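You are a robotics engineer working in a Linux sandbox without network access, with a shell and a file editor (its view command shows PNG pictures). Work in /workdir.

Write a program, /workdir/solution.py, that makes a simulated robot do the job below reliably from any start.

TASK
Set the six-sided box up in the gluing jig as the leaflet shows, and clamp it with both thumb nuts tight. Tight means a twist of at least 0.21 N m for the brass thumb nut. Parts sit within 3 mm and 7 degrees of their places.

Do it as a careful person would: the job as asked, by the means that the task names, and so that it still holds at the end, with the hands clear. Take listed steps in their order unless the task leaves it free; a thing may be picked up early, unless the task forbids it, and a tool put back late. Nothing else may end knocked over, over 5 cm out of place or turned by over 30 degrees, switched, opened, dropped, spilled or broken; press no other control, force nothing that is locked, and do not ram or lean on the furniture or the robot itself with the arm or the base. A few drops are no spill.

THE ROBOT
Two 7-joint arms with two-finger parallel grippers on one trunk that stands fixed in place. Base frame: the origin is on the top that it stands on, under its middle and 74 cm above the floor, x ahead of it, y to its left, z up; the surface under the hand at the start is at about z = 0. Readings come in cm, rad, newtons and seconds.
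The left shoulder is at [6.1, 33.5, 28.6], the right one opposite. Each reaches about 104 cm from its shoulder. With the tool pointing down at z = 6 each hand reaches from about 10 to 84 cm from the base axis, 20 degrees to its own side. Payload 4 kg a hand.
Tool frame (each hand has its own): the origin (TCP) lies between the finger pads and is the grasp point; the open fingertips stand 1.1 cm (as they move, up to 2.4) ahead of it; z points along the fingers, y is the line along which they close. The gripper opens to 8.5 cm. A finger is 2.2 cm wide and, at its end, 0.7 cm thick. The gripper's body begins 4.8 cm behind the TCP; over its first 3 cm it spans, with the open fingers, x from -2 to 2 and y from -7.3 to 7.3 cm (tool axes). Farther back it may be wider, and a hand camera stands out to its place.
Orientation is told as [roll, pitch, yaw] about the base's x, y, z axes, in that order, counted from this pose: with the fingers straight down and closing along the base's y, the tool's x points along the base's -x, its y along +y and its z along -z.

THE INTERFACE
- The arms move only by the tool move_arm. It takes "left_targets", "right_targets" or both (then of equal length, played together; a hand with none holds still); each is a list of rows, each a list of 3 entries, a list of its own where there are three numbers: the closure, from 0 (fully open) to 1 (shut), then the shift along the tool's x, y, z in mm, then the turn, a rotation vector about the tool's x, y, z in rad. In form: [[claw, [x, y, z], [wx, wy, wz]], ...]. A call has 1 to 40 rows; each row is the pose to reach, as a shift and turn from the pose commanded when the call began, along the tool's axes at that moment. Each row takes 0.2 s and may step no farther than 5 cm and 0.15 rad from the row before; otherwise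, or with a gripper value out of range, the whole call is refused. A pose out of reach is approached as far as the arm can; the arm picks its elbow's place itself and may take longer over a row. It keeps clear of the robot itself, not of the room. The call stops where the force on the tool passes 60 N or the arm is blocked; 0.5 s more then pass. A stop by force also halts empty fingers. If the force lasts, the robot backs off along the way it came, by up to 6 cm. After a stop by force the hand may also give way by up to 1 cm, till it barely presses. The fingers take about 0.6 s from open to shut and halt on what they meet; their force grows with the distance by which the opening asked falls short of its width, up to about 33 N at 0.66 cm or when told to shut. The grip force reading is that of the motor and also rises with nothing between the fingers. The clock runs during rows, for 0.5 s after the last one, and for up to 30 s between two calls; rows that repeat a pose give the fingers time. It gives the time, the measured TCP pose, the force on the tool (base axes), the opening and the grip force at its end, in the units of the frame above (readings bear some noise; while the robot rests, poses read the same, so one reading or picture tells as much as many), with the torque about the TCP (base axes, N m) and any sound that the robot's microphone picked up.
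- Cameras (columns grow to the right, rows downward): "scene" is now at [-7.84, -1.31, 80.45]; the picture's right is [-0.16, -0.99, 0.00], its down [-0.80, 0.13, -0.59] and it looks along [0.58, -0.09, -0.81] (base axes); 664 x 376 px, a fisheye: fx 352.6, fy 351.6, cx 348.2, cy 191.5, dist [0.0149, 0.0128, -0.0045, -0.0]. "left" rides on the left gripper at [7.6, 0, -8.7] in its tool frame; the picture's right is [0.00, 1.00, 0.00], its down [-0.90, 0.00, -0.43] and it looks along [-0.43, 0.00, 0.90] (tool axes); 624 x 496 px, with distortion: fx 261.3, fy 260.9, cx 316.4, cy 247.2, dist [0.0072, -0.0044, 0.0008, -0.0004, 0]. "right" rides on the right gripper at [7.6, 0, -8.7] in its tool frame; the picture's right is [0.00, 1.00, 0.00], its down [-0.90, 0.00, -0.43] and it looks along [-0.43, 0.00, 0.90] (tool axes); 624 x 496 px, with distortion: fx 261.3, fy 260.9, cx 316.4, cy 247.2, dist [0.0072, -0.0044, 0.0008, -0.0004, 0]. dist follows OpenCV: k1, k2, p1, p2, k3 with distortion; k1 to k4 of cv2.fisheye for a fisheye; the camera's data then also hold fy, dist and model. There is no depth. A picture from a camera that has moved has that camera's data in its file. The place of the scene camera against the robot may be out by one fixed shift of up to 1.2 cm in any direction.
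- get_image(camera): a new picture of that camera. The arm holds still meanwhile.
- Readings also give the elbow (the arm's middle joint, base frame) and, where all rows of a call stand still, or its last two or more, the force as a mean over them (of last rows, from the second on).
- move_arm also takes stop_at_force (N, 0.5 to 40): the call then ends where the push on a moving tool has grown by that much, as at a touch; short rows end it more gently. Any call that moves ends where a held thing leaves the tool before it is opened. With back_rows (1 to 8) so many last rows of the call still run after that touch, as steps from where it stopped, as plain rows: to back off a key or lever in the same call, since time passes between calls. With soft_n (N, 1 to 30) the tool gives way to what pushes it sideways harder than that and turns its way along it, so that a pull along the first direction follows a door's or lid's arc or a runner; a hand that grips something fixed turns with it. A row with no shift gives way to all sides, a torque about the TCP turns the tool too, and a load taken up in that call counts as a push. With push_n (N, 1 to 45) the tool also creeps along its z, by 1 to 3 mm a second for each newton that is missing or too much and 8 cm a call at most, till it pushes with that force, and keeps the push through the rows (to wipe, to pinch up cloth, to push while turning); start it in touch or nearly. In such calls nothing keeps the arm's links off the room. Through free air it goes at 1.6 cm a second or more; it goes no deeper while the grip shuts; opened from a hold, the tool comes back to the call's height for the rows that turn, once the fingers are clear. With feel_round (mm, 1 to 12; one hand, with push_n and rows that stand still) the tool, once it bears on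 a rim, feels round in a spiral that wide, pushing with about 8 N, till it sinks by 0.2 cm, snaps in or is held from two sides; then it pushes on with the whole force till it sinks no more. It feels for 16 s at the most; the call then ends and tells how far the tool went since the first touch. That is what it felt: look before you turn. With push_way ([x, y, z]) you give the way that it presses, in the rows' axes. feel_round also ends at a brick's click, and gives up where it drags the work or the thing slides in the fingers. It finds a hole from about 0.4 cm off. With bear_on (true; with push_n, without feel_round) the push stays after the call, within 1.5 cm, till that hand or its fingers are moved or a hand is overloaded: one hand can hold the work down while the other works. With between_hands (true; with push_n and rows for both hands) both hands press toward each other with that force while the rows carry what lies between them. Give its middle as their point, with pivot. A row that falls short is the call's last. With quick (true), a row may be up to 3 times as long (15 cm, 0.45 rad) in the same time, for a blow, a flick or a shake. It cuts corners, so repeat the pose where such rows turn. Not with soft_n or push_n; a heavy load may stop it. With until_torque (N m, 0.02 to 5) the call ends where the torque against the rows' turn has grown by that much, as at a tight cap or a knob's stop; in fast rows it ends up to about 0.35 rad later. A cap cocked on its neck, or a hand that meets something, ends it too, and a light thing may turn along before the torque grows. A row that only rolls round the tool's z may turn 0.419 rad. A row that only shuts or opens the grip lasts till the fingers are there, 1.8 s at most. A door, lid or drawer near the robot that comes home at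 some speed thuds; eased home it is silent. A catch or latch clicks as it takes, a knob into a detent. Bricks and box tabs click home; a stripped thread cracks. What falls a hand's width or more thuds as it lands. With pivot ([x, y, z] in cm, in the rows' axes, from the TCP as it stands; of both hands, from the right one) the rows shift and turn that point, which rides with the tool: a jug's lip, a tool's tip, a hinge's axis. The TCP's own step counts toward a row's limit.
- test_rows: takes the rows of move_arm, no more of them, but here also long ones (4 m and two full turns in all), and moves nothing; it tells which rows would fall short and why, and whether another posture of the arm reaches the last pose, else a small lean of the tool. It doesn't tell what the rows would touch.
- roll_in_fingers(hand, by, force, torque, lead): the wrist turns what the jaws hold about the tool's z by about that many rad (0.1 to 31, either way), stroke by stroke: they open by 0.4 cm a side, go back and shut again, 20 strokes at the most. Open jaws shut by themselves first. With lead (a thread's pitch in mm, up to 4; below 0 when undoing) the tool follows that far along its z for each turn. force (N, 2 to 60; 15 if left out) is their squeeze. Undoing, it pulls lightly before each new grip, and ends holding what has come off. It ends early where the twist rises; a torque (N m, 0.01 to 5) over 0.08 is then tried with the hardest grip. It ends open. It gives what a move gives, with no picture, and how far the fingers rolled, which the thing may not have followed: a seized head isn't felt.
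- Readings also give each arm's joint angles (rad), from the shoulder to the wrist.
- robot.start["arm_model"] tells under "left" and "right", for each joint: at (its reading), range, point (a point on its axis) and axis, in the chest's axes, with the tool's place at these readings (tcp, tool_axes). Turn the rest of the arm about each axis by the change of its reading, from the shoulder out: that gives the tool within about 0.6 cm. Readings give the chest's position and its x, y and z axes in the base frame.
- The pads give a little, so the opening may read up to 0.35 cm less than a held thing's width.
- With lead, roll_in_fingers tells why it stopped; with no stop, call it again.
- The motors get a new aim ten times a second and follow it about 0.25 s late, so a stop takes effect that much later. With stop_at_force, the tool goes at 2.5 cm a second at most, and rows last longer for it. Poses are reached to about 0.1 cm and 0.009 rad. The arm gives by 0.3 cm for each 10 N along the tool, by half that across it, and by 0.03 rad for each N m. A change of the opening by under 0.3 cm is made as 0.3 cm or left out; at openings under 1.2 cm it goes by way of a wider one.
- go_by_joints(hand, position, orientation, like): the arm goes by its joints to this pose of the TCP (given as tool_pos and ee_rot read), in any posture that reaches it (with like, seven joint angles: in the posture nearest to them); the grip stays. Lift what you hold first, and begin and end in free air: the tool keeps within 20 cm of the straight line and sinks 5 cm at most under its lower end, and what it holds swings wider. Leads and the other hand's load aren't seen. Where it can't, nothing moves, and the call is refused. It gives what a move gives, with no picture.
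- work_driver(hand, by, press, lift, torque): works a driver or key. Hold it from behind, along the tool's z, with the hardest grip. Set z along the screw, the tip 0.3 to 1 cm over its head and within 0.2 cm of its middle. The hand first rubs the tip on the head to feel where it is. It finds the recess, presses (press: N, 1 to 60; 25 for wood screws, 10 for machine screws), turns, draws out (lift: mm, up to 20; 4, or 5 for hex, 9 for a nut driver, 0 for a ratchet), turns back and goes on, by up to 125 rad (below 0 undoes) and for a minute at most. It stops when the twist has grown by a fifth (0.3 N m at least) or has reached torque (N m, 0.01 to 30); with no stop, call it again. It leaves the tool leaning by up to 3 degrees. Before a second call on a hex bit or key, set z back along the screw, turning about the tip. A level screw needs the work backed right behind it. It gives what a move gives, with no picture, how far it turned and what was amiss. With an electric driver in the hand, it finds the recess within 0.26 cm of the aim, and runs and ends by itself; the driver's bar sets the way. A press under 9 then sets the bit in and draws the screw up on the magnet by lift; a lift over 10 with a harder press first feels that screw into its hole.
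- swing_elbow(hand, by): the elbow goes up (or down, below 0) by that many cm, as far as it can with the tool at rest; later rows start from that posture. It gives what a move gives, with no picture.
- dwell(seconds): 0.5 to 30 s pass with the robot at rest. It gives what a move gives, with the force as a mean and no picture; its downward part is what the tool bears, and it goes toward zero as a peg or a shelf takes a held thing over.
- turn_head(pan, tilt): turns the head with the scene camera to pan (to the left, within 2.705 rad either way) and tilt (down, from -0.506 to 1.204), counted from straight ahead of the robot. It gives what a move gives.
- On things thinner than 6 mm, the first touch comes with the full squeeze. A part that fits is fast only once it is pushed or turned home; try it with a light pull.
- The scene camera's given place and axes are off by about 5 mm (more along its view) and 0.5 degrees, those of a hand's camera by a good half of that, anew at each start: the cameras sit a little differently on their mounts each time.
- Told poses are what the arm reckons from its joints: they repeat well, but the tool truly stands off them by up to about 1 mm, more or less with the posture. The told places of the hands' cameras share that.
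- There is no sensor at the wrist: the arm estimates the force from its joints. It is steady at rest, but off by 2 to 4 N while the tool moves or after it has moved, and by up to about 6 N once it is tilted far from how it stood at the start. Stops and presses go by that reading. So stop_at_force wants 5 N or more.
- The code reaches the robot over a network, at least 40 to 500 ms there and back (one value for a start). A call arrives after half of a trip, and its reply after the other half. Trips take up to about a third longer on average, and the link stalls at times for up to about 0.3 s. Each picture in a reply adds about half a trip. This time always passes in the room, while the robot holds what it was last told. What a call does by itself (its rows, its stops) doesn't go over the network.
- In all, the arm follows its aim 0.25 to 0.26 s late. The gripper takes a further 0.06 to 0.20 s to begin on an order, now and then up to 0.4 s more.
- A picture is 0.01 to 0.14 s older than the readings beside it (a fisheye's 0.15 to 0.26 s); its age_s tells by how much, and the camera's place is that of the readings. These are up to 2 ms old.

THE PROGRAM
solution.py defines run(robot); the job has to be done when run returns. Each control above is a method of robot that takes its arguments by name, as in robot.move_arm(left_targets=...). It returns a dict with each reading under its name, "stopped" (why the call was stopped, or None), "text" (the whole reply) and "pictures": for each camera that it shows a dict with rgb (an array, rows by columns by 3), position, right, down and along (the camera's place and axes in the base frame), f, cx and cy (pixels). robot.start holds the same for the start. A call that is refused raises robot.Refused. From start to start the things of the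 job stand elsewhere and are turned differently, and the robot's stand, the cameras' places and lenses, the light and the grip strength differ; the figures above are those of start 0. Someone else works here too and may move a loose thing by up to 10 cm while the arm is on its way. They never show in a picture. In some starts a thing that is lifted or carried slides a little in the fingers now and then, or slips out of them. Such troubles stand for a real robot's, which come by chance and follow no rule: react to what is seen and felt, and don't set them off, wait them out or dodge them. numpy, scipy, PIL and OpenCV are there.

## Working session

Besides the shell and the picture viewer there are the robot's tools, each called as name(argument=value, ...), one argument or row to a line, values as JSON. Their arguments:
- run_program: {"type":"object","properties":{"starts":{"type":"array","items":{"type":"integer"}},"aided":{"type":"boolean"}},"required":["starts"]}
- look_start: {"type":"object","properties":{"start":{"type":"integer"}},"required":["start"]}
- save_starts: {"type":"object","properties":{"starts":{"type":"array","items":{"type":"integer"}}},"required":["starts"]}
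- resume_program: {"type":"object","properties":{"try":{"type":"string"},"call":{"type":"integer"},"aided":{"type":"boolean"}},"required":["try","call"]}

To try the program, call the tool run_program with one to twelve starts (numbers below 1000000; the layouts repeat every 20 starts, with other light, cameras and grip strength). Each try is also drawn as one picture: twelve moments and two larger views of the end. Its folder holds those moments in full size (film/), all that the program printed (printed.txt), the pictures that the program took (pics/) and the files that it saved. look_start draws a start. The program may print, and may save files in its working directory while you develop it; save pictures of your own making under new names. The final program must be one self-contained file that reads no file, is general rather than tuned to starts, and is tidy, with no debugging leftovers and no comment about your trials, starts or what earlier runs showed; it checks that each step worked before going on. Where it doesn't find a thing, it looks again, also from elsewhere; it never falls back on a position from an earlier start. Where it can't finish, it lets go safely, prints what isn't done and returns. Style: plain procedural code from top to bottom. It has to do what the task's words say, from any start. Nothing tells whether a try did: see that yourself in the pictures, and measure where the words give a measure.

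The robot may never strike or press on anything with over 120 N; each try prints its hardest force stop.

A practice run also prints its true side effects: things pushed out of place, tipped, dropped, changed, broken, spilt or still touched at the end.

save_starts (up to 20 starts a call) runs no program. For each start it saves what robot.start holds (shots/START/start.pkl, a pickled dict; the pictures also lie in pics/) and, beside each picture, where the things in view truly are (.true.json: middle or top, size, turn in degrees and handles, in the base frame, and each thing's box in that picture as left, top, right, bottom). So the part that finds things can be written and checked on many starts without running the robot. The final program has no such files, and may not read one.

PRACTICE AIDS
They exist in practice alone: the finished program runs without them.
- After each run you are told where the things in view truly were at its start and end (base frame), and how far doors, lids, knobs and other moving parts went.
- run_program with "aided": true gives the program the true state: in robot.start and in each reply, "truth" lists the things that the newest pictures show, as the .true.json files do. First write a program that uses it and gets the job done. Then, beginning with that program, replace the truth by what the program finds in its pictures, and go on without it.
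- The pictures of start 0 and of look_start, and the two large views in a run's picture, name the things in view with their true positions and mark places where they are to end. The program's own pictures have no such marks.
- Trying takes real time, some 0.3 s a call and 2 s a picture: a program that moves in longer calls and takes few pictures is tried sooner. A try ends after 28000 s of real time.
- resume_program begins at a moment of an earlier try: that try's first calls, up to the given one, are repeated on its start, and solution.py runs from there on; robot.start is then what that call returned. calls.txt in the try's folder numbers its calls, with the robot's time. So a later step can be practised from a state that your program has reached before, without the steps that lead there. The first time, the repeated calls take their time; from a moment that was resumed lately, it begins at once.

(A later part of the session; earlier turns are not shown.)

View /workdir/v/a.png

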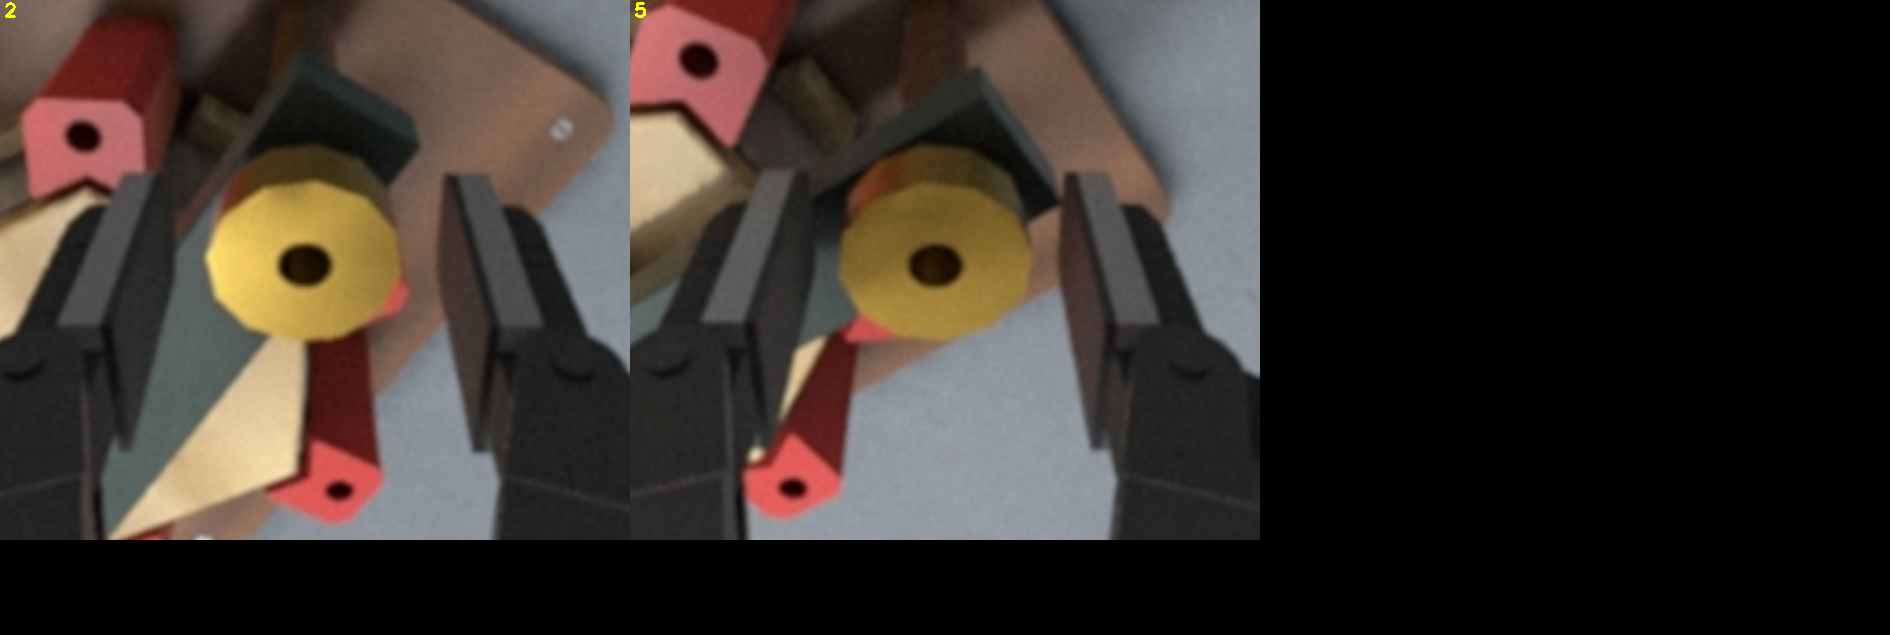

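```bash
cd /workdir; cat build.sh; wc -l src/*; cat src/a_geo.py src/b_arm.py
```

```text
#!/bin/sh
# build.sh            plain
# build.sh dev [run call]
cd /workdir/src; cat [a-h]_*.py > ../solution.py
if [ -n "$1" ]; then cat dev.py >> ../solution.py; fi
if [ -n "$3" ]; then echo "RESUME = ($2, $3)" >> ../solution.py; fi
if [ -n "$4" ]; then cat $4 >> ../solution.py; fi
cd ..; python3 -m py_compile solution.py
  232 src/a_geo.py
  272 src/b_arm.py
  170 src/c_see.py
  185 src/d_find.py
   97 src/dev.py
  211 src/e_move.py
  162 src/f_job.py
 1329 total
"""Sets the six-sided box up in the gluing jig and clamps it with both thumb nuts.

The leaflet's order: six walls, six corner blocks, bottom board, pressing pad, clamp bar, two nuts.
Every part is found by fitting its edges to pictures of the hand cameras, measured again in the
fingers, set in its place by feel and then checked by eye.

Lengths are in cm and angles in degrees (joints in rad). A pose is a 4 x 4 matrix. Once the jig is
found, poses are told in its frame: the origin on the bench under its middle, x away from the robot,
the studs along y.
"""
import functools
import itertools

import cv2
import numpy as np
from numpy.linalg import inv, norm
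from scipy.spatial.transform import Rotation


# ---------------------------------------------------------------- geometry

def frame(x=0.0, y=0.0, z=0.0, yaw=0.0, pitch=0.0, roll=0.0):
    pose = np.eye(4)
    pose[:3, :3] = Rotation.from_euler("xyz", [roll, pitch, yaw], degrees=True).as_matrix()
    pose[:3, 3] = x, y, z
    return pose


def twist(vector):
    """The pose given by a shift and a rotation vector."""
    pose = np.eye(4)
    pose[:3, :3] = cv2.Rodrigues(np.array(vector[3:], float))[0]
    pose[:3, 3] = vector[:3]
    return pose


def untwist(pose):
    return np.r_[pose[:3, 3], Rotation.from_matrix(pose[:3, :3]).as_rotvec()]


def moved(pose, points):
    return np.asarray(points, float) @ pose[:3, :3].T + pose[:3, 3]


def raised(pose, by):
    return frame(z=by) @ pose


def gap(one, other):
    """How far two poses are apart: the distance and the angle."""
    step = untwist(inv(one) @ other)
    return norm(step[:3]), np.degrees(norm(step[3:]))


def box(x, y, z):
    """A box from its ranges, as its middle's pose and its half sizes."""
    low, high = np.array([x, y, z], float).T
    return frame(*(low + high) / 2), (high - low) / 2


def placed(pose, boxes):
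    return [(pose @ middle, half) for middle, half in boxes]


def swollen(boxes, by):
    return [(middle, half + by) for middle, half in boxes]


def corners(boxes):
    signs = np.array(list(itertools.product((-1, 1), repeat=3)))
    return np.vstack([moved(middle, signs * half) for middle, half in boxes])


def skin(boxes, step=0.7):
    """Points all over the faces of boxes."""
    points = []
    for middle, half in boxes:
        axes = [np.linspace(-1, 1, int(2 * size / step) + 2) for size in half]
        grid = np.stack(np.meshgrid(*axes), -1).reshape(-1, 3)
        points.append(moved(middle, grid[np.abs(grid).max(1) == 1] * half))
    return np.vstack(points)


def distance(points, boxes):
    """Each point's distance from the nearest box, below 0 inside one."""
    nearest = np.full(len(points), 99.0)
    for middle, half in boxes:
        out = np.abs((points - middle[:3, 3]) @ middle[:3, :3]) - half
        nearest = np.minimum(nearest, norm(np.maximum(out, 0), axis=1) + np.minimum(out.max(1), 0))
    return nearest


def hidden(place, points, boxes):
    """Which points lie behind a box, as seen from a place."""
    covered, nearly = np.zeros(len(points), bool), 1 - 0.3 / norm(points - place, axis=1)
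    for middle, half in boxes:
        start, way = (place - middle[:3, 3]) @ middle[:3, :3], (points - place) @ middle[:3, :3] + 1e-9
        one, other = (-half - start) / way, (half - start) / way
        enters, leaves = np.minimum(one, other).max(1), np.maximum(one, other).min(1)
        covered |= (enters < leaves) & (enters > 0) & (enters < nearly)
    return covered


def polygon(radius, sides):
    turn = np.arange(sides) * 2 * np.pi / sides
    return radius * np.c_[np.cos(turn), np.sin(turn)]


def hexagon(half_width):
    return polygon(half_width / np.cos(np.pi / 6), 6)


def oblong(half_x, half_y):
    return np.array([(half_x, half_y), (-half_x, half_y), (-half_x, -half_y), (half_x, -half_y)])


def hex_boxes(half_width, z):
    side = half_width * np.tan(np.pi / 6)
    slab = box((-side, side), (-half_width, half_width), z)
    return [(frame(yaw=yaw) @ slab[0], slab[1]) for yaw in (0, 60, 120)]


def solid(layers, step):
    """Samples of the edges of a solid whose outline is given at several heights.

    A row holds a point, the edge's direction and the normals of the two faces that meet there,
    each as long as its face is wide.
    """
    rings = [np.c_[outline, np.full(len(outline), z)] for z, outline in layers]
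    count, outline = len(rings[0]), layers[0][1]
    sides = [np.cross(np.roll(low, -1, 0) - low, high - low) for low, high in zip(rings, rings[1:])]
    top = np.tile([0, 0, np.prod(np.ptp(outline, axis=0))], (count, 1))
    faces = [-top] + sides + [top]
    lines = [(ring[i], ring[(i + 1) % count], faces[k][i], faces[k + 1][i])
             for k, ring in enumerate(rings) for i in range(count)]
    lines += [(rings[k][i], rings[k + 1][i], faces[k + 1][i - 1], faces[k + 1][i])
              for k in range(len(sides)) for i in range(count)]
    rows = []
    for start, end, one, other in lines:
        length = norm(end - start)
        number = max(2 if start[2] == end[2] and count < 10 else 1, round(length / step))
        rows += [np.r_[start + (end - start) * (i + 0.5) / number, np.r_[end - start, one, other] / length]
                 for i in range(number)]
    return np.array(rows)


def rim(outline, z, step, facing=1):
    """Samples of an outline that shows from above (or from below, with facing -1)."""
    rows = solid([(z - 1, outline), (z, outline)], step)
    rows = rows[rows[:, 2] == z]
    rows[:, 6:9] = rows[:, 9:12] = 0, 0, 9 * facing
    return rows


def turned(pose, rows):
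    """Edge samples carried to a pose."""
    rows = (rows.reshape(-1, 3) @ pose[:3, :3].T).reshape(-1, 12)
    rows[:, :3] += pose[:3, 3]
    return rows


# ---------------------------------------------------------------- the jig, the parts and the bench

STUD_Y, STUD_TOP, WALL_TOP = 9.8, 11.2, 5.7
SIDES = [frame(yaw=30 + 60 * k) for k in range(6)]
TIPS = [frame(yaw=60 * k) for k in range(6)]

JIG_EDGES = np.vstack(
    [rim(hexagon(4.83), 2.6, 0.7), rim(oblong(10, 12.5), 1.2, 2.5)]
    + [turned(side @ frame(5.845), rim(oblong(0.38, 1.22), 2.6, 0.7)) for side in SIDES]
    + [turned(frame(y=y), rim(polygon(radius, sides), z, 1))
       for y in (-STUD_Y, STUD_Y) for radius, sides, z in ((0.3, 6, STUD_TOP), (0.82, 12, 8.95))])


def block_outline(apex):
    half = np.array([(0.9, 0.91), (0.48, 1.3), (-apex - 0.35, 1.3), (-apex - 0.7, 1.25)])
    return np.vstack([half, (-apex, 0), half[::-1] * [1, -1]])


def holes(radius, height, places=(0,)):
    return np.vstack([turned(frame(x), rim(polygon(radius, 12), z, 1, facing))
                      for x in places for z, facing in ((0, -1), (height, 1))])


# A part's frame lies in the middle of its foot (a block's at its hole, with the notch toward -x).
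EDGES = {
    "wall": solid([(0, oblong(2.85, 0.15)), (4.5, oblong(2.85, 0.15))], 0.3),
    "block": np.vstack([solid([(0, block_outline(0.98)), (0.4, block_outline(1.2)), (5.05, block_outline(1.2)),
                               (5.5, block_outline(0.98))], 0.4), holes(0.4, 5.5)]),
    "board": solid([(0, hexagon(5.3)), (0.3, hexagon(5.3))], 0.5),
    "pad": np.vstack([solid([(0, hexagon(5.2)), (0.9, hexagon(5.2))], 0.6), rim(polygon(1.78, 20), 2.9, 1)]),
    "bar": np.vstack([solid([(0, oblong(11.5, 1.3)), (1.3, oblong(11.5, 1.3))], 0.6),
                      holes(0.45, 1.3, (-STUD_Y, STUD_Y))]),
    "nut": np.vstack([solid([(0, polygon(1.485, 24)), (1.7, polygon(1.485, 24))], 0.45), holes(0.4, 1.7)]),
}
BOXES = {
    "wall": [box((-2.85, 2.85), (-0.15, 0.15), (0, 4.5))],
    "block": [box((-1.95, 0.9), (-1.3, 1.3), (0, 5.5))],
    "board": hex_boxes(5.3, (0, 0.3)),
    "pad": hex_boxes(5.2, (0, 0.9)) + hex_boxes(1.7, (0.9, 2.9)),
    "bar": [box((-11.5, 11.5), (-1.3, 1.3), (0, 1.3))],
    "nut": hex_boxes(1.4, (0, 1.7)),
}
SEATS = {
    "wall": [side @ frame(5.15, 0, 1.2, yaw=90) for side in SIDES],
    "block": [tip @ frame(7.4, 0, 1.2) for tip in TIPS],
    "board": [frame(z=WALL_TOP)],
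    "pad": [frame(z=6.0)],
    "bar": [frame(z=8.9, yaw=90)],
    "nut": [frame(0, y, 10.2) for y in (-STUD_Y, STUD_Y)],
}
HAND = {"wall": "left", "block": "right", "board": "left", "pad": "left", "bar": "right", "nut": "right"}
OTHER = {"left": "right", "right": "left"}

# What is fixed to the bench with the jig, as zones to keep out of.
BENCH_TOP = [box((-44, 40), (-65, 120), (-20, 0))]
JIG_BOXES = (
    [box((-10, 10), (-12.5, 12.5), (0, 1.2))] + hex_boxes(4.9, (1.2, 2.6))
    + [(side @ frame(5.8, 0, 1.9), np.array([0.45, 1.2, 0.7])) for side in SIDES]
    + [(tip @ frame(7.4, 0, 2.9), np.array([0.35, 0.35, 1.7])) for tip in TIPS]
    + [box((-r, r), (y - r, y + r), (1.2, top))
       for y in (-STUD_Y, STUD_Y) for r, top in ((0.8, 9), (0.4, STUD_TOP))])
ROOM_BOXES = [
    box((-8.1, 14.1), (17, 22), (0, 2)),                                        # rack of the walls
    box((-6.2, -1.8), (30, 37), (0, 2)),                                        # holder of the board
    (frame(16, pitch=29) @ frame(4, 0, 15.3), np.array([4, 21.3, 15.3])),       # leaflet
    box((24, 36), (-21.3, 21.3), (0, 15)),                                      # its stand
    box((-11, 19), (44.3, 120), (0, 12)),                                       # the neighbouring kit
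    box((17, 37), (68, 120), (0, 27)),                                          # its leaflet
    box((-60, 60), (-90, -63), (0, 150)),                                       # side wall
    box((37.3, 60), (-90, 120), (0, 150)),                                      # back wall
]


# ---------------------------------------------------------------- what is known while the job runs

STATE = {}


def begin(robot):
    STATE.clear()
    STATE.update(robot=robot, reading=robot.start, model=robot.start["arm_model"],
                 chest=np.array(robot.start["chest position"], float), jig_known=False,
                 loose={kind: [] for kind in SEATS}, seated={kind: {} for kind in SEATS})
    for hand in OTHER:
        STATE[hand] = {"jig": np.eye(4), "mount_error": np.eye(4), "aim": None, "load": None, "bench_colour": None,
                       "opening": reading(hand, "width")}
        STATE[hand]["mount"] = inv(tool(hand)) @ camera_pose(robot.start["pictures"][hand])


def reading(hand, name):
    return STATE["reading"][f"{hand}_{name}"]


def command(control, **arguments):
    """Calls a control of the robot, keeps its readings and tells why it stopped, if it did."""
    try:
        STATE["reading"] = getattr(STATE["robot"], control)(**arguments)
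    except STATE["robot"].Refused as refusal:
        return f"refused: {refusal}"
    return STATE["reading"]["stopped"]


def obstacles(without=None):
    """The boxes of all that stands on the bench, the robot's own feet included."""
    feet = [box((-10, 6), (-5.5, 5.5), (0, 90))]
    feet += [box((1.2, 10.8), (y - 4.8, y + 4.8), (0, 24)) for y in (-33, 33)]
    boxes = placed(inv(STATE["right"]["jig"]), feet)
    if STATE["jig_known"]:
        boxes += JIG_BOXES + ROOM_BOXES
    for kind in SEATS:
        for pose in STATE["loose"][kind] + list(STATE["seated"][kind].values()):
            if pose is not without:
                boxes += placed(pose, BOXES[kind])
    return boxes


# ---------------------------------------------------------------- the arms

DOWN = np.diag([-1.0, 1.0, -1.0, 1.0])
JOINT_LIMITS = np.array([2.8, 2.0, 2.8, 2.43, 2.0, 1.92, 2.8])


def tool_at(x, y, z, heading, lean=0.0):
    """A pose of the tool with the fingers down. Its camera looks toward the heading; lean tips the wrist that way."""
    return frame(x, y, z, yaw=heading, pitch=lean) @ DOWN


def tool(hand):
    told = frame(*reading(hand, "tool_pos"), *np.degrees(reading(hand, "ee_rot"))[::-1]) @ DOWN
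    return inv(STATE[hand]["jig"]) @ told


def joints(hand):
    return np.array(reading(hand, "joint angles"), float)


def forward(hand, angles):
    """The tool's pose at these joint angles, and a point and the direction of each joint's axis."""
    model = STATE["model"][hand]
    pose = inv(STATE[hand]["jig"])
    pose[:3, 3] += pose[:3, :3] @ STATE["chest"]
    points, axes = [], []
    for axis, point, turn in zip(np.array(model["axis"]), np.array(model["point"]), angles - model["at"]):
        points.append(moved(pose, point))
        axes.append(pose[:3, :3] @ axis)
        step = twist(np.r_[0, 0, 0, axis / norm(axis) * turn])
        step[:3, 3] = point - step[:3, :3] @ point
        pose = pose @ step
    end = np.eye(4)
    end[:3, :3], end[:3, 3] = np.transpose(model["tool_axes"]), model["tcp"]
    return pose @ end, np.array(points), np.array(axes)


def posture(hand, pose):
    """Joint angles for a pose with the elbow upright over the line from shoulder to wrist, or None."""
    told = STATE[hand]["jig"] @ pose
    out = moved(told, [0, 0, -31]) - STATE["chest"] - STATE["model"][hand]["point"][1]
    if not 25 < norm(out) < 72:
        return None
    swing = np.arctan2(out[1], out[0]) * np.sign(STATE["model"][hand]["axis"][0][2])
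    elbow = np.arccos((out @ out - 42.1 ** 2 - 31.4 ** 2) / (2 * 42.1 * 31.4))
    shoulder = np.arccos(out[2] / norm(out)) - np.arcsin(31.4 * np.sin(elbow) / norm(out))
    angles = np.array([swing, shoulder, 0, elbow, 0, 0, 0])
    _, _, axes = forward(hand, angles)
    forearm = axes[4] * np.sign(axes[4] @ (inv(STATE[hand]["jig"])[:3, :3] @ out + [0, 0, -20]))
    bend = np.cross(forearm, pose[:3, 2])
    angles[4] = np.arctan(np.cross(axes[5], bend) @ axes[4] / (axes[5] @ bend + 1e-9))
    angles[5] = np.arctan2(forward(hand, angles)[2][5] @ bend, forearm @ pose[:3, 2])
    reached, _, axes = forward(hand, angles)
    angles[6] = np.arctan2(np.cross(reached[:3, 0], pose[:3, 0]) @ axes[6], reached[:3, 0] @ pose[:3, 0])
    for _ in range(20):
        reached, points, axes = forward(hand, angles)
        turn = cv2.Rodrigues(pose[:3, :3] @ reached[:3, :3].T)[0].ravel()
        error = np.r_[(pose - reached)[:3, 3] / 30, turn]
        if np.abs(error).max() < 2e-3:
            return angles if np.all(np.abs(angles) < JOINT_LIMITS) else None
        slopes = np.r_[np.cross(axes, reached[:3, 3] - points).T / 30, axes.T]
        slopes[:, 2] *= 0.05
        angles += slopes.T @ np.linalg.solve(slopes @ slopes.T + 2e-4 * np.eye(6), error)
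    return None


def fingertip(opening):
    """How far the fingertips stand ahead of the tool's origin."""
    return np.sqrt(5.75 ** 2 - (opening / 2 - 0.55) ** 2) - 3.3


@functools.lru_cache(maxsize=None)
def fingers(opening):
    """The boxes of the fingers and their linkage in the tool's frame."""
    inner, tip = opening / 2, fingertip(opening)
    knuckle = np.interp(opening, [0, 2.6, 4.3, 8.5], [5.7, 6.1, 6.3, 6.4]), np.interp(opening, [0, 8.5], [-6.2, -8.7])
    boxes = [box((-1.1, 1.1), (inner, inner + 0.75), (tip - 0.7, tip)),
             box((-1.1, 1.1), (inner, inner + 1.3), (tip - 4.2, tip - 0.7)),
             box((-1.4, 1.4), (inner, inner + 3.1), (tip - 5.5, tip - 4.2))]
    for start, end, half_width in (((inner + 2.5, tip - 5), knuckle, 1.2), ((inner + 0.7, tip - 4.6), (1.3, -7.7), 1.95)):
        (y, z), (dy, dz) = np.add(start, end) / 2, np.subtract(end, start)
        boxes.append((frame(0, y, z, roll=np.degrees(np.arctan2(dz, dy))),
                      np.array([half_width, np.hypot(dy, dz) / 2 + 0.4, 0.65])))
    return boxes + placed(frame(yaw=180), boxes)


@functools.lru_cache(maxsize=None)
def hand_balls(opening):
    """The hand as balls (x, y, z, radius) in the tool's frame: fingers, body, camera and wrist."""
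    points = skin(fingers(opening))
    body = [(0, -2, -8.3, 2.3), (0, 2, -8.3, 2.3), (0, 0, -12.5, 4.5), (-3.8, 0, -10.2, 2.9), (8.3, 0, -10, 2.6),
            (5.2, 0, -11.8, 1.6), (0, 0, -17, 4.5), (5, -2, -17.5, 3.2), (5, 2, -17.5, 3.2), (0, 0, -22, 4.8),
            (0, 0, -27, 5), (0, 0, -31, 6)]
    return np.vstack([np.c_[points, np.zeros(len(points))], body])


def arm_balls(hand, angles):
    _, points, _ = forward(hand, angles)
    line = np.vstack([np.linspace(points[1], points[3], 9), np.linspace(points[3], points[5], 7)])
    return np.c_[line, np.full(len(line), 5.5)]


def clearance(hand, pose, opening, boxes, angles=None):
    """The least distance of the hand from the boxes; with joint angles, of the arm and from the other arm too."""
    balls = hand_balls(round(opening, 1)).copy()
    balls[:, :3] = moved(pose, balls[:, :3])
    near = [one for one in boxes if norm(one[0][:3, 3] - pose[:3, 3]) < norm(one[1]) + 14]
    thin = balls[:, 3] == 0
    least = distance(balls[thin, :3], near).min()
    thick = balls[~thin] if angles is None else np.vstack([balls[~thin], arm_balls(hand, angles)[3:]])
    least = min(least, (distance(thick[:, :3], boxes) - thick[:, 3]).min())
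    return min(least, (thick[:, 2] - thick[:, 3]).min())


def arms_apart(hand, pose, angles):
    """The least distance between this arm, in the given posture, and the other one as it stands."""
    both = []
    for side, at, posed in ((hand, pose, angles), (OTHER[hand], tool(OTHER[hand]), joints(OTHER[hand]))):
        balls = np.vstack([hand_balls(0.0)[-12:], (0, 0, -3, 6)])
        balls[:, :3] = moved(at, balls[:, :3])
        both.append(np.vstack([balls, arm_balls(side, posed)]))
    one, other = both
    return (norm(one[:, None, :3] - other[:, :3], axis=2) - one[:, None, 3] - other[:, 3]).min()


def aim(hand):
    """The pose that the hand was last told to take."""
    told = STATE[hand]["aim"]
    return tool(hand) if told is None else inv(STATE[hand]["jig"]) @ told


def play(hand, poses, **options):
    """Runs poses as rows of move_arm and tells why the arm stopped, if it did."""
    claw = 1 - min(STATE[hand]["opening"], 8.5) / 8.5
    for first in range(0, len(poses), 40):
        chunk = poses[first:first + 40]
        start = aim(hand)
        steps = [untwist(inv(start) @ pose) for pose in chunk]
        rows = [[claw, (step[:3] * 10).tolist(), step[3:].tolist()] for step in steps]
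        stopped = command("move_arm", **{f"{hand}_targets": rows}, **options)
        STATE[hand]["aim"] = STATE[hand]["jig"] @ chunk[-1]
        if stopped or gap(tool(hand), chunk[-1])[0] > 1:
            way = [pose for one, other in zip([start] + chunk, chunk) for pose in line(one, other, 0.03)] + [start]
            nearest = min(way, key=lambda pose: norm((pose - tool(hand))[:3, 3]))
            touched = stopped and "as much as was asked" in stopped
            STATE[hand].update(aim=STATE[hand]["jig"] @ nearest if touched else None, astray=True)
            return stopped or "fell short"
    return None


def line(start, end, pace, turn=7.0):
    """Poses on the straight way from one pose to another, at most pace and turn apart."""
    length, angle = gap(start, end)
    step = untwist(inv(start) @ end)
    count = int(max(length / pace, angle / turn)) + 1
    return [start @ twist(step * k / count) for k in range(1, count + 1)]


def slide(hand, pose, pace=2.0, **options):
    return play(hand, line(aim(hand), pose, pace) + [pose], **options)


def set_opening(hand, opening):
    STATE[hand]["opening"] = opening
    play(hand, [aim(hand)] * 2)
    return reading(hand, "width")


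def jump(hand, pose, angles):
    """Goes by the joints to a pose and a posture."""
    told = STATE[hand]["jig"] @ pose
    orientation = Rotation.from_matrix((told @ DOWN)[:3, :3]).as_euler("xyz")
    stopped = command("go_by_joints", hand=hand, position=told[:3, 3].tolist(), orientation=orientation.tolist(),
                      like=angles.tolist())
    STATE[hand].update(aim=None if stopped else told, astray=bool(stopped))
    return stopped


def route(hand, pose, level):
    """A way to a pose that first rises to a level, crosses over by the joints and then sinks, with its clearance."""
    start = aim(hand)
    top_start, top_end = (raised(one, max(0, level - one[2, 3])) for one in (start, pose))
    first = joints(hand) if top_start[2, 3] == start[2, 3] else posture(hand, top_start)
    last = posture(hand, top_end)
    if first is None or last is None or np.abs(first - joints(hand))[4:].max() > 1:
        return -99, []
    sweep = [first + (last - first) * k / 16 for k in range(17)]
    across = [forward(hand, angles)[0] for angles in sweep]
    boxes, load = obstacles(), STATE[hand]["load"]
    least = 99
    for at, angles in zip(across[1:], sweep[1:]):
        least = min(least, clearance(hand, at, reading(hand, "width"), boxes, angles), arms_apart(hand, at, angles))
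        if load:
            least = min(least, distance(skin(placed(at @ load["grip"], BOXES[load["kind"]]), 1.0), boxes).min())
    steps = np.array([gap(one, other) for one, other in zip(across, across[1:])]).max(0)
    count = int(max(steps[0] / 3.2, steps[1] / 7) * 16) + 1
    shares = np.cumsum(np.r_[0.4, 0.8, np.ones(count - 1), 0.8, 0.4])
    poses = line(start, top_start, 3) if top_start[2, 3] > start[2, 3] else []
    for share in shares / shares[-1]:
        error = untwist(inv(across[0]) @ top_start) * (1 - share) + untwist(inv(across[-1]) @ top_end) * share
        poses.append(forward(hand, first + (last - first) * share)[0] @ twist(error))
    return least, poses + line(top_end, pose, 3)


def travel(hand, pose):
    """Takes the hand to a pose in free air, over all that is in the way. Tells whether it got there."""
    angles = posture(hand, pose)
    if angles is None:
        return False
    best = (-99, [])
    for level in (0, 15, 19, 23, 28, 34, 42):
        best = max(best, route(hand, pose, level), key=lambda way: way[0])
        if best[0] > 1.2:
            break
    if best[0] < 0.2:
        return False
    load = STATE[hand]["load"]
    if play(hand, best[1]) not in (None, "fell short") or (load and not still_held(hand)):
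        return False
    off = gap(tool(hand), pose)
    if STATE[hand]["astray"] or off[0] > 0.15 or off[1] > 0.7 or np.abs(joints(hand) - angles)[[2, 3, 6]].max() > 0.3:
        return jump(hand, pose, angles) is None
    return True


def still_held(hand):
    return abs(reading(hand, "width") - STATE[hand]["load"]["width"]) < max(0.12, 0.2 * STATE[hand]["load"]["width"])
```

```bash
cd /workdir; cat src/c_see.py src/d_find.py
```

```text
# ---------------------------------------------------------------- pictures

def camera_pose(picture):
    pose = np.eye(4)
    axes = np.transpose([picture["right"], picture["down"], picture["along"]])
    pose[:3, :3], pose[:3, 3] = Rotation.from_matrix(axes).as_matrix(), picture["position"]
    return pose


def look(hand):
    return as_view(hand, STATE["robot"].get_image(camera=hand)["pictures"][hand], reading(hand, "width"))


def as_view(hand, picture, opening):
    """A picture with what the fitting needs: its lens, the slopes of its colours and where the fingers hide things."""
    image = np.asarray(picture["rgb"], np.float32)
    view = {"hand": hand, "told": camera_pose(picture), "image": cv2.GaussianBlur(image, (0, 0), 0.6),
            "lens": (picture["f"], picture["fy"], picture["cx"], picture["cy"], *picture["dist"][:4])}
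    soft = cv2.GaussianBlur(image, (0, 0), 1.0)
    dx, dy = (cv2.Sobel(soft, cv2.CV_32F, *order, scale=1 / 8) for order in ((1, 0), (0, 1)))
    view["slopes"] = cv2.GaussianBlur(np.dstack([dx * dx, dx * dy, dy * dy]).reshape(*dx.shape[:2], 3, 3).sum(3),
                                      (0, 0), 0.7)
    view["field"] = np.zeros(image.shape[:2], np.uint8)
    view["field"][4:int(picture["cy"] + 0.62 * picture["fy"]), 4:-4] = 1
    into_camera = inv(STATE[hand]["mount"] @ STATE[hand]["mount_error"])
    view["fingers"], view["free"] = placed(into_camera, swollen(fingers(round(opening, 1)), 0.1)), view["field"].copy()
    for one in view["fingers"]:
        hull = cv2.convexHull(np.round(to_pixels(view, corners([one]))).astype(np.int32))
        cv2.fillConvexPoly(view["free"], hull, 0)
    return view


def eye(view):
    """Where the camera truly was."""
    return inv(STATE[view["hand"]]["jig"]) @ view["told"] @ STATE[view["hand"]]["mount_error"]


def tool_of(view):
    return inv(STATE[view["hand"]]["jig"]) @ view["told"] @ inv(STATE[view["hand"]]["mount"])


def to_pixels(view, points):
    """Points in the camera's frame as columns and rows."""
    fx, fy, cx, cy, k1, k2, p1, p2 = view["lens"]
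    depth = np.maximum(points[..., 2], 0.5)
    x, y = points[..., 0] / depth, points[..., 1] / depth
    r2 = np.minimum(x * x + y * y, 3)
    gain = 1 + r2 * (k1 + r2 * k2)
    return np.stack([fx * (x * gain + 2 * p1 * x * y + p2 * (r2 + 2 * x * x)) + cx,
                     fy * (y * gain + 2 * p2 * x * y + p1 * (r2 + 2 * y * y)) + cy], -1)


def sample(image, pixels):
    column = np.clip(pixels[..., 0] + 0.5, 0, image.shape[1] - 1).astype(int)
    return image[np.clip(pixels[..., 1] + 0.5, 0, image.shape[0] - 1).astype(int), column]


def in_sight(view, points, rows):
    """For edge samples in the camera's frame: their pixels, their normals there and which of them face the camera."""
    pixels = to_pixels(view, points)
    along = rows[:, 3:5] * points[..., 2:] - points[..., :2] * rows[:, 5:6]
    across = along[..., ::-1] * [1, -1] / (norm(along, axis=-1, keepdims=True) + 1e-9)
    away = norm(points, axis=-1)
    one, other = (-view["lens"][0] * (points * rows[:, k:k + 3]).sum(-1) / away ** 2 for k in (6, 9))
    bend = (rows[:, 6:9] * rows[:, 9:12]).sum(1) / norm(rows[:, 6:9], axis=1) / norm(rows[:, 9:12], axis=1)
    crease = (np.minimum(one, other) > 2.2) & ((bend < 0.9) | (norm(rows[:, 6:9], axis=1) > 8.9))
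    return pixels, across, ((one * other < 0) | crease) & (points[..., 2] > 1)


def nearest_edges(view, pixels, across, reach):
    """Looks across each sample for the steepest change of colour: how far off it is, and whether there is one."""
    steps = np.arange(-reach - 1, reach + 1.01, 0.5)
    profile = 0
    for side in (-1.2, 0, 1.2):
        spots = (pixels + side * across[:, ::-1] * [1, -1])[:, None] + steps[:, None] * across[:, None]
        profile = profile + cv2.remap(view["image"], spots.astype(np.float32), None, cv2.INTER_LINEAR) / 3
    slope, steps = norm(profile[:, 2:] - profile[:, :-2], axis=2), steps[2:-2]
    before, here, after = slope[:, :-2], slope[:, 1:-1], slope[:, 2:]
    peaks = np.where((here >= before) & (here >= after) & (here > 3.5), np.sqrt(here), 0)
    best = np.arange(len(pixels)), np.argmax(peaks * np.exp(-(steps / reach) ** 2), 1)
    bow = np.minimum(before[best] - 2 * here[best] + after[best], -1e-6)
    return steps[best[1]] + 0.25 * (before[best] - after[best]) / bow, peaks[best] > 0


def fit(views, edges, pose, slack, cover=(), tint=None, pivot=None, reaches=(4, 2.5, 1.5, 1.5), mount_slack=(0,) * 6):
    """Moves a shape from its guessed pose till its edges lie on those of the pictures.

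    slack tells how far it may be off, along and about the pivot's axes. Gives the pose, the share of
    its visible edges that were found and the change of the camera's mount.
    """
    pivot = frame(*pose[:3, 3]) if pivot is None else pivot
    sigma = np.r_[slack[:3], np.radians(slack[3:]), mount_slack[:3], np.radians(mount_slack[3:])]
    free, change = np.flatnonzero(sigma), np.zeros(12)
    eyes, rest = [eye(view) for view in views], inv(pivot) @ pose

    def relative(camera, change):
        return inv(camera @ twist(change[6:])) @ pivot @ twist(change[:6]) @ rest

    def misses(change):
        return np.concatenate([((to_pixels(view, moved(relative(camera, change), points)) - target) * across).sum(1)
                               for view, camera, points, target, across in matches])

    for reach in reaches:
        matches, visible = [], 0
        for view, camera in zip(views, eyes):
            rows = turned(relative(camera, change), edges)
            pixels, across, shown = in_sight(view, rows[:, :3], rows)
            shown &= sample(view["field"], pixels) > 0
            shown[shown] = ~hidden(np.zeros(3), rows[shown, :3], view["fingers"] + placed(inv(camera), cover))
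            if shown.any():
                pixels, across, visible = pixels[shown], across[shown], visible + shown.sum()
                shift, found = nearest_edges(view, pixels, across, reach)
                if tint and reach < 2:
                    found &= np.any([sample(tinted(view, tint), pixels + side * across) for side in (-2, 2)], axis=0)
                matches.append((view, camera, edges[shown][found, :3],
                                (pixels + shift[:, None] * across)[found], across[found]))
        if visible < 8:
            return pose, 0.0, np.eye(4)
        for _ in range(3):
            error = misses(change)
            slopes = np.transpose([(misses(change + 1e-4 * np.eye(12)[k]) - error) / 1e-4 for k in free])
            weighted = slopes.T * 4 / (1 + (3.5 * error / reach) ** 2)
            change[free] -= np.linalg.solve(weighted @ slopes + np.diag(sigma[free] ** -2.0),
                                            weighted @ error + change[free] / sigma[free] ** 2)
    return pivot @ twist(change[:6]) @ rest, (np.abs(misses(change)) < 0.8).sum() / visible, twist(change[6:])


def scan(view, edges, pose, shifts):
    """How well the picture's edges match a shape at a pose, for each of many shifts of it."""
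    into_camera = inv(eye(view))
    rows = turned(into_camera @ pose, edges)
    scores = []
    for chunk in np.array_split(shifts @ into_camera[:3, :3].T, len(shifts) // 1500 + 1):
        pixels, across, facing = in_sight(view, rows[:, :3] + chunk[:, None], rows)
        shown = facing & (sample(view["free"], pixels) > 0)
        xx, xy, yy = np.moveaxis(sample(view["slopes"], pixels), -1, 0)
        steep = xx * across[..., 0] ** 2 + 2 * xy * across[..., 0] * across[..., 1] + yy * across[..., 1] ** 2
        strength = np.maximum(np.sqrt(np.abs(steep)) - np.sqrt(np.abs(xx + yy - steep)), 0)
        scores.append((shown * strength / (strength + 5)).sum(1) / np.maximum(shown.sum(1), 0.5 * facing.sum(1) + 1))
    return np.concatenate(scores)


def thinned(edges, count=140):
    return edges[np.random.default_rng(0).permutation(len(edges))[:count]]


def grid(xs, ys, zs=(0,)):
    return np.stack(np.meshgrid(xs, ys, zs), -1).reshape(-1, 3).astype(float)


def span(reach, step):
    count = int(reach / step)
    return np.arange(-count, count + 1) * step


def tinted(view, tint):
    """Where the picture may show a material, judged by its colour against the bench's."""
    if tint not in view:
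        bench = STATE[view["hand"]]["bench_colour"]
        red, green, blue = np.moveaxis(np.log((cv2.GaussianBlur(view["image"], (0, 0), 1) + 4) / (bench + 4)), -1, 0)
        warm, yellow = red - green, green - blue
        mask = {"red": (warm > 0.45) & (yellow < 0.25),
                "brass": (yellow > 0.5) | ((green > 0.3) & (yellow > 0.15) & (warm < 0.08)),
                "green": (warm < -0.04) & (yellow > 0.02) & (yellow < 0.3) | (green < -0.45) & (warm < 0.05),
                "wood": (yellow > 0.15) & (warm > -0.02) & (warm < 0.4) & (green > -0.3),
                "card": (yellow > 0.06) & (yellow < 0.32) & (warm > 0) & (warm < 0.25)}[tint]
        view[tint] = cv2.morphologyEx(mask.astype(np.uint8), cv2.MORPH_CLOSE, np.ones((5, 5))) > 0
    return view[tint]


# ---------------------------------------------------------------- finding the jig and the parts

TINT = {"wall": "card", "block": "red", "board": "card", "pad": "wood", "bar": "green", "nut": "brass"}
# Points of a part that have its colour, from wherever they are seen.
CORE = {
    "wall": grid([0, -2, 2], [0], [3.2, 4]),
    "block": grid([-0.3], [0], [2.75, 1, 4.5]),
    "board": np.vstack([(0, 0, 0.15), np.c_[hexagon(3.3), np.full(6, 0.15)]]),
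    "pad": np.vstack([(0, 0, 0.9), np.c_[hexagon(3.9), np.full(6, 0.9)]]),
    "bar": grid([0, -4, 4, -8, 8], [0], [0.9]),
    "nut": grid([0, -0.9, 0.9], [0], [1.2]),
}
BENCH_AREA = (-42, 36), (-62, 44)
# How a part stands to begin with: its pose, its possible turns and where on the bench it may be.
STANDS = {
    "wall": [(frame(z=0.6), [90], ((-8, 14), (17, 22)))],
    "block": [(frame(), range(0, 360, 10), BENCH_AREA)],
    "board": [(frame(z=5.9, roll=90), [90], ((-6, -2), (30, 37)))],
    "pad": [(frame(), range(0, 60, 3), BENCH_AREA)],
    "bar": [(frame(), np.arange(0, 180, 1.5), BENCH_AREA)],
    "nut": [(frame(), [0], BENCH_AREA)],
}
ON_BENCH = (0.4, 0.4, 0.02, 0.2, 0.2, 8)


def middle_of(kind, pose):
    return (pose @ BOXES[kind][0][0])[:3, 3]


def bench_colour(view):
    """The commonest colour of a picture taken from above."""
    colours = cv2.GaussianBlur(view["image"], (0, 0), 2)[view["free"] > 0][::7]
    hues = np.diff(np.log(colours + 4), axis=1)
    counts, *bins = np.histogram2d(*hues.T, bins=np.arange(-0.6, 0.6, 0.01))
    peak = np.unravel_index(cv2.GaussianBlur(counts, (0, 0), 1.5).argmax(), counts.shape)
    return np.median(colours[norm(hues - [bins[0][peak[0]], bins[1][peak[1]]] - 0.005, axis=1) < 0.04], axis=0)


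def candidates(view, edges, tint, core, stands, within=None):
    """Poses at which a shape has the right colour, the best match of edges first."""
    into_camera, mask, edges = inv(eye(view)), tinted(view, tint), thinned(edges)

    def has_tint(points, unseen):
        pixels = to_pixels(view, moved(into_camera, points))
        return np.where(sample(view["free"], pixels) > 0, sample(mask, pixels), unseen)

    found = []
    for stand, turns, (xs, ys) in stands:
        stand = frame(*-moved(stand, core[0])[:2]) @ stand
        places = grid(np.arange(*xs, 0.25), np.arange(*ys, 0.25))
        if within is not None:
            places = places[norm(places[:, :2] - within[0][:2], axis=1) < within[1]]
        places = places[has_tint(places + moved(stand, core[0]), False)]
        for turn in turns:
            pose, shifts = frame(yaw=turn) @ stand, places
            for point in moved(pose, core[1:]):
                shifts = shifts[has_tint(shifts + point, True)]
            if len(shifts):
                scores = scan(view, edges, pose, shifts)
                found += [(scores[k], frame(*shifts[k]) @ pose) for k in np.argsort(-scores)[:40] if scores[k] > 0.2]
    return sorted(found, key=lambda one: -one[0])


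def overlap(kind, one, other):
    return distance(moved(one, CORE[kind]), placed(other, BOXES[kind])).min() < 0.8


def spot(view, kind, stands, within=None):
    """The parts of a kind that a picture shows, each with the share of its edges that was found."""
    tried, found = [], []
    for _, guess in candidates(view, EDGES[kind], TINT[kind], CORE[kind], stands, within):
        if len(tried) >= 30:
            break
        if any(gap(guess, one) < (0.7, 0) and gap(guess, one)[1] < 25 for one in tried):
            continue
        if sum(overlap(kind, guess, one) for one in tried) >= 3:
            continue
        tried.append(guess)
        pose, support, _ = fit([view], EDGES[kind], guess, ON_BENCH, JIG_BOXES + ROOM_BOXES, TINT[kind])
        if support > 0.55 and distance(middle_of(kind, pose)[None], ROOM_BOXES[2:] + JIG_BOXES)[0] > 0:
            found.append((support, pose))
    parts = []
    for support, pose in sorted(found, key=lambda one: -one[0]):
        if not any(overlap(kind, pose, other) for _, other in parts):
            parts.append((support, pose))
    return parts


def share_in_sight(view, kind, pose):
    rows = turned(inv(eye(view)) @ pose, EDGES[kind])
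    pixels, _, facing = in_sight(view, rows[:, :3], rows)
    return sample(view["free"], pixels)[facing].sum() / max(facing.sum(), 1)


def take_stock(view, kinds, within=None):
    """Brings the list of loose parts up to date with a picture."""
    for kind in kinds:
        seen = [pose for _, pose in spot(view, kind, STANDS[kind], within)
                if not any(overlap(kind, pose, one) for one in STATE["seated"][kind].values())]
        kept = [pose for pose in STATE["loose"][kind] if not any(overlap(kind, pose, one) for one in seen)]
        STATE["loose"][kind] = kept + seen


def sighting(hand, target, away, headings, lean, below=12.0):
    """A pose from which the camera sees a point that far off and that many degrees from the tool's axis."""
    sight = STATE[hand]["mount"][:3, 3] + away * np.array([-np.sin(np.radians(below)), 0, np.cos(np.radians(below))])
    for heading in headings:
        pose = tool_at(*target, heading, lean) @ frame(*-sight)
        angles = posture(hand, pose)
        if angles is not None and clearance(hand, pose, 8.5, obstacles(), angles) > 1.5:
            return pose
    return None


def park(hand):
    """Takes a hand up and out of the other's way."""
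    side = 1 if hand == "left" else -1
    pose = inv(STATE[hand]["jig"]) @ tool_at(32, 36 * side, 33, 180)
    return gap(tool(hand), pose)[0] < 1 or travel(hand, pose) or jump(hand, pose, posture(hand, pose)) is None


def find_jig(hand):
    """Looks for the jig from above, from one place after another, and gives its pose."""
    side = 1 if hand == "left" else -1
    core = np.vstack([(0, 0, 2.6), np.c_[hexagon(3.5), np.full(6, 2.6)]])
    for x, y in ((36, 5 * side), (28, -10 * side), (42, 20 * side), (44, -10 * side)):
        pose = sighting(hand, (x, y, 0), 43, (180, 225, 135), 10, 15)
        if pose is None or not travel(hand, pose):
            continue
        view = look(hand)
        STATE[hand]["bench_colour"] = bench_colour(view)
        stands = [(frame(), range(-90, 90, 3), ((10, 70), (-40, 40)))]
        for _, guess in candidates(view, JIG_EDGES, "wood", core, stands)[:1]:
            jig, support, _ = fit([view], JIG_EDGES, guess, (0.5, 0.5, 0.4, 0.4, 0.4, 3))
            if support > 0.6:
                return frame(*jig[:2, 3], yaw=np.degrees(np.arctan2(jig[1, 0], jig[0, 0])))
    return None


def calibrate(hand):
    """Views the jig from all round to learn both where it is and how the camera truly sits on the hand."""
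    side = 1 if hand == "left" else -1
    if STATE[hand]["bench_colour"] is None:
        pose = sighting(hand, (-8, 0, 0), 38, (180, 225, 135), 10, 15)
        if pose is None or not travel(hand, pose):
            return False
        STATE[hand]["bench_colour"] = bench_colour(look(hand))
    views = []
    for heading, lean, away in ((180, 0, 23), (90, -20, 26), (10, 0, 23), (-80, 0, 23), (-150, 20, 23)):
        pose = sighting(hand, (0, 0, 2), away, side * (heading + np.array([0, 20, -20, 40, -40])), lean)
        if pose is not None and travel(hand, pose):
            views.append(look(hand))
    if len(views) < 3:
        return False
    jig = np.eye(4)
    for slack, reaches in (((1, 1, 0.1, 0.05, 0.05, 2), (9, 7, 5, 3)), ((1, 1, 0.05, 0.05, 0.05, 2), (3, 2, 1.5, 1.5))):
        jig, support, change = fit(views, JIG_EDGES, jig, slack, reaches=reaches, mount_slack=(0.4,) * 6)
        STATE[hand]["mount_error"] = STATE[hand]["mount_error"] @ change
    STATE[hand]["jig"] = STATE[hand]["jig"] @ jig
    return support > 0.6


LOOKOUTS = {"left": [(3, 22, 27), (10, 32, 32), (-6, 26, 30), (18, 28, 30), (-18, 15, 34)],
            "right": [(-12, -20, 38), (8, -36, 38), (-12, -46, 36), (-20, 2, 34), (20, -42, 32), (-26, -18, 30),
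                      (-26, -48, 30), (4, -12, 30)]}


def missing(kind):
    return len(SEATS[kind]) - len(STATE["seated"][kind]) - len(STATE["loose"][kind])


def survey(hand, kinds):
    """Looks over the bench from one place after another till all the loose parts of these kinds are found."""
    park(OTHER[hand])
    set_opening(hand, 8.5)
    for kind in kinds:
        STATE["loose"][kind] = []
    for x, y, away in LOOKOUTS[hand]:
        pose = sighting(hand, (x, y, 0), away, (180, 210, 150, 240, 120, 270, 90, 0), 5, 15)
        if pose is not None and travel(hand, pose):
            take_stock(look(hand), kinds)
        if all(missing(kind) <= 0 for kind in kinds):
            return
```

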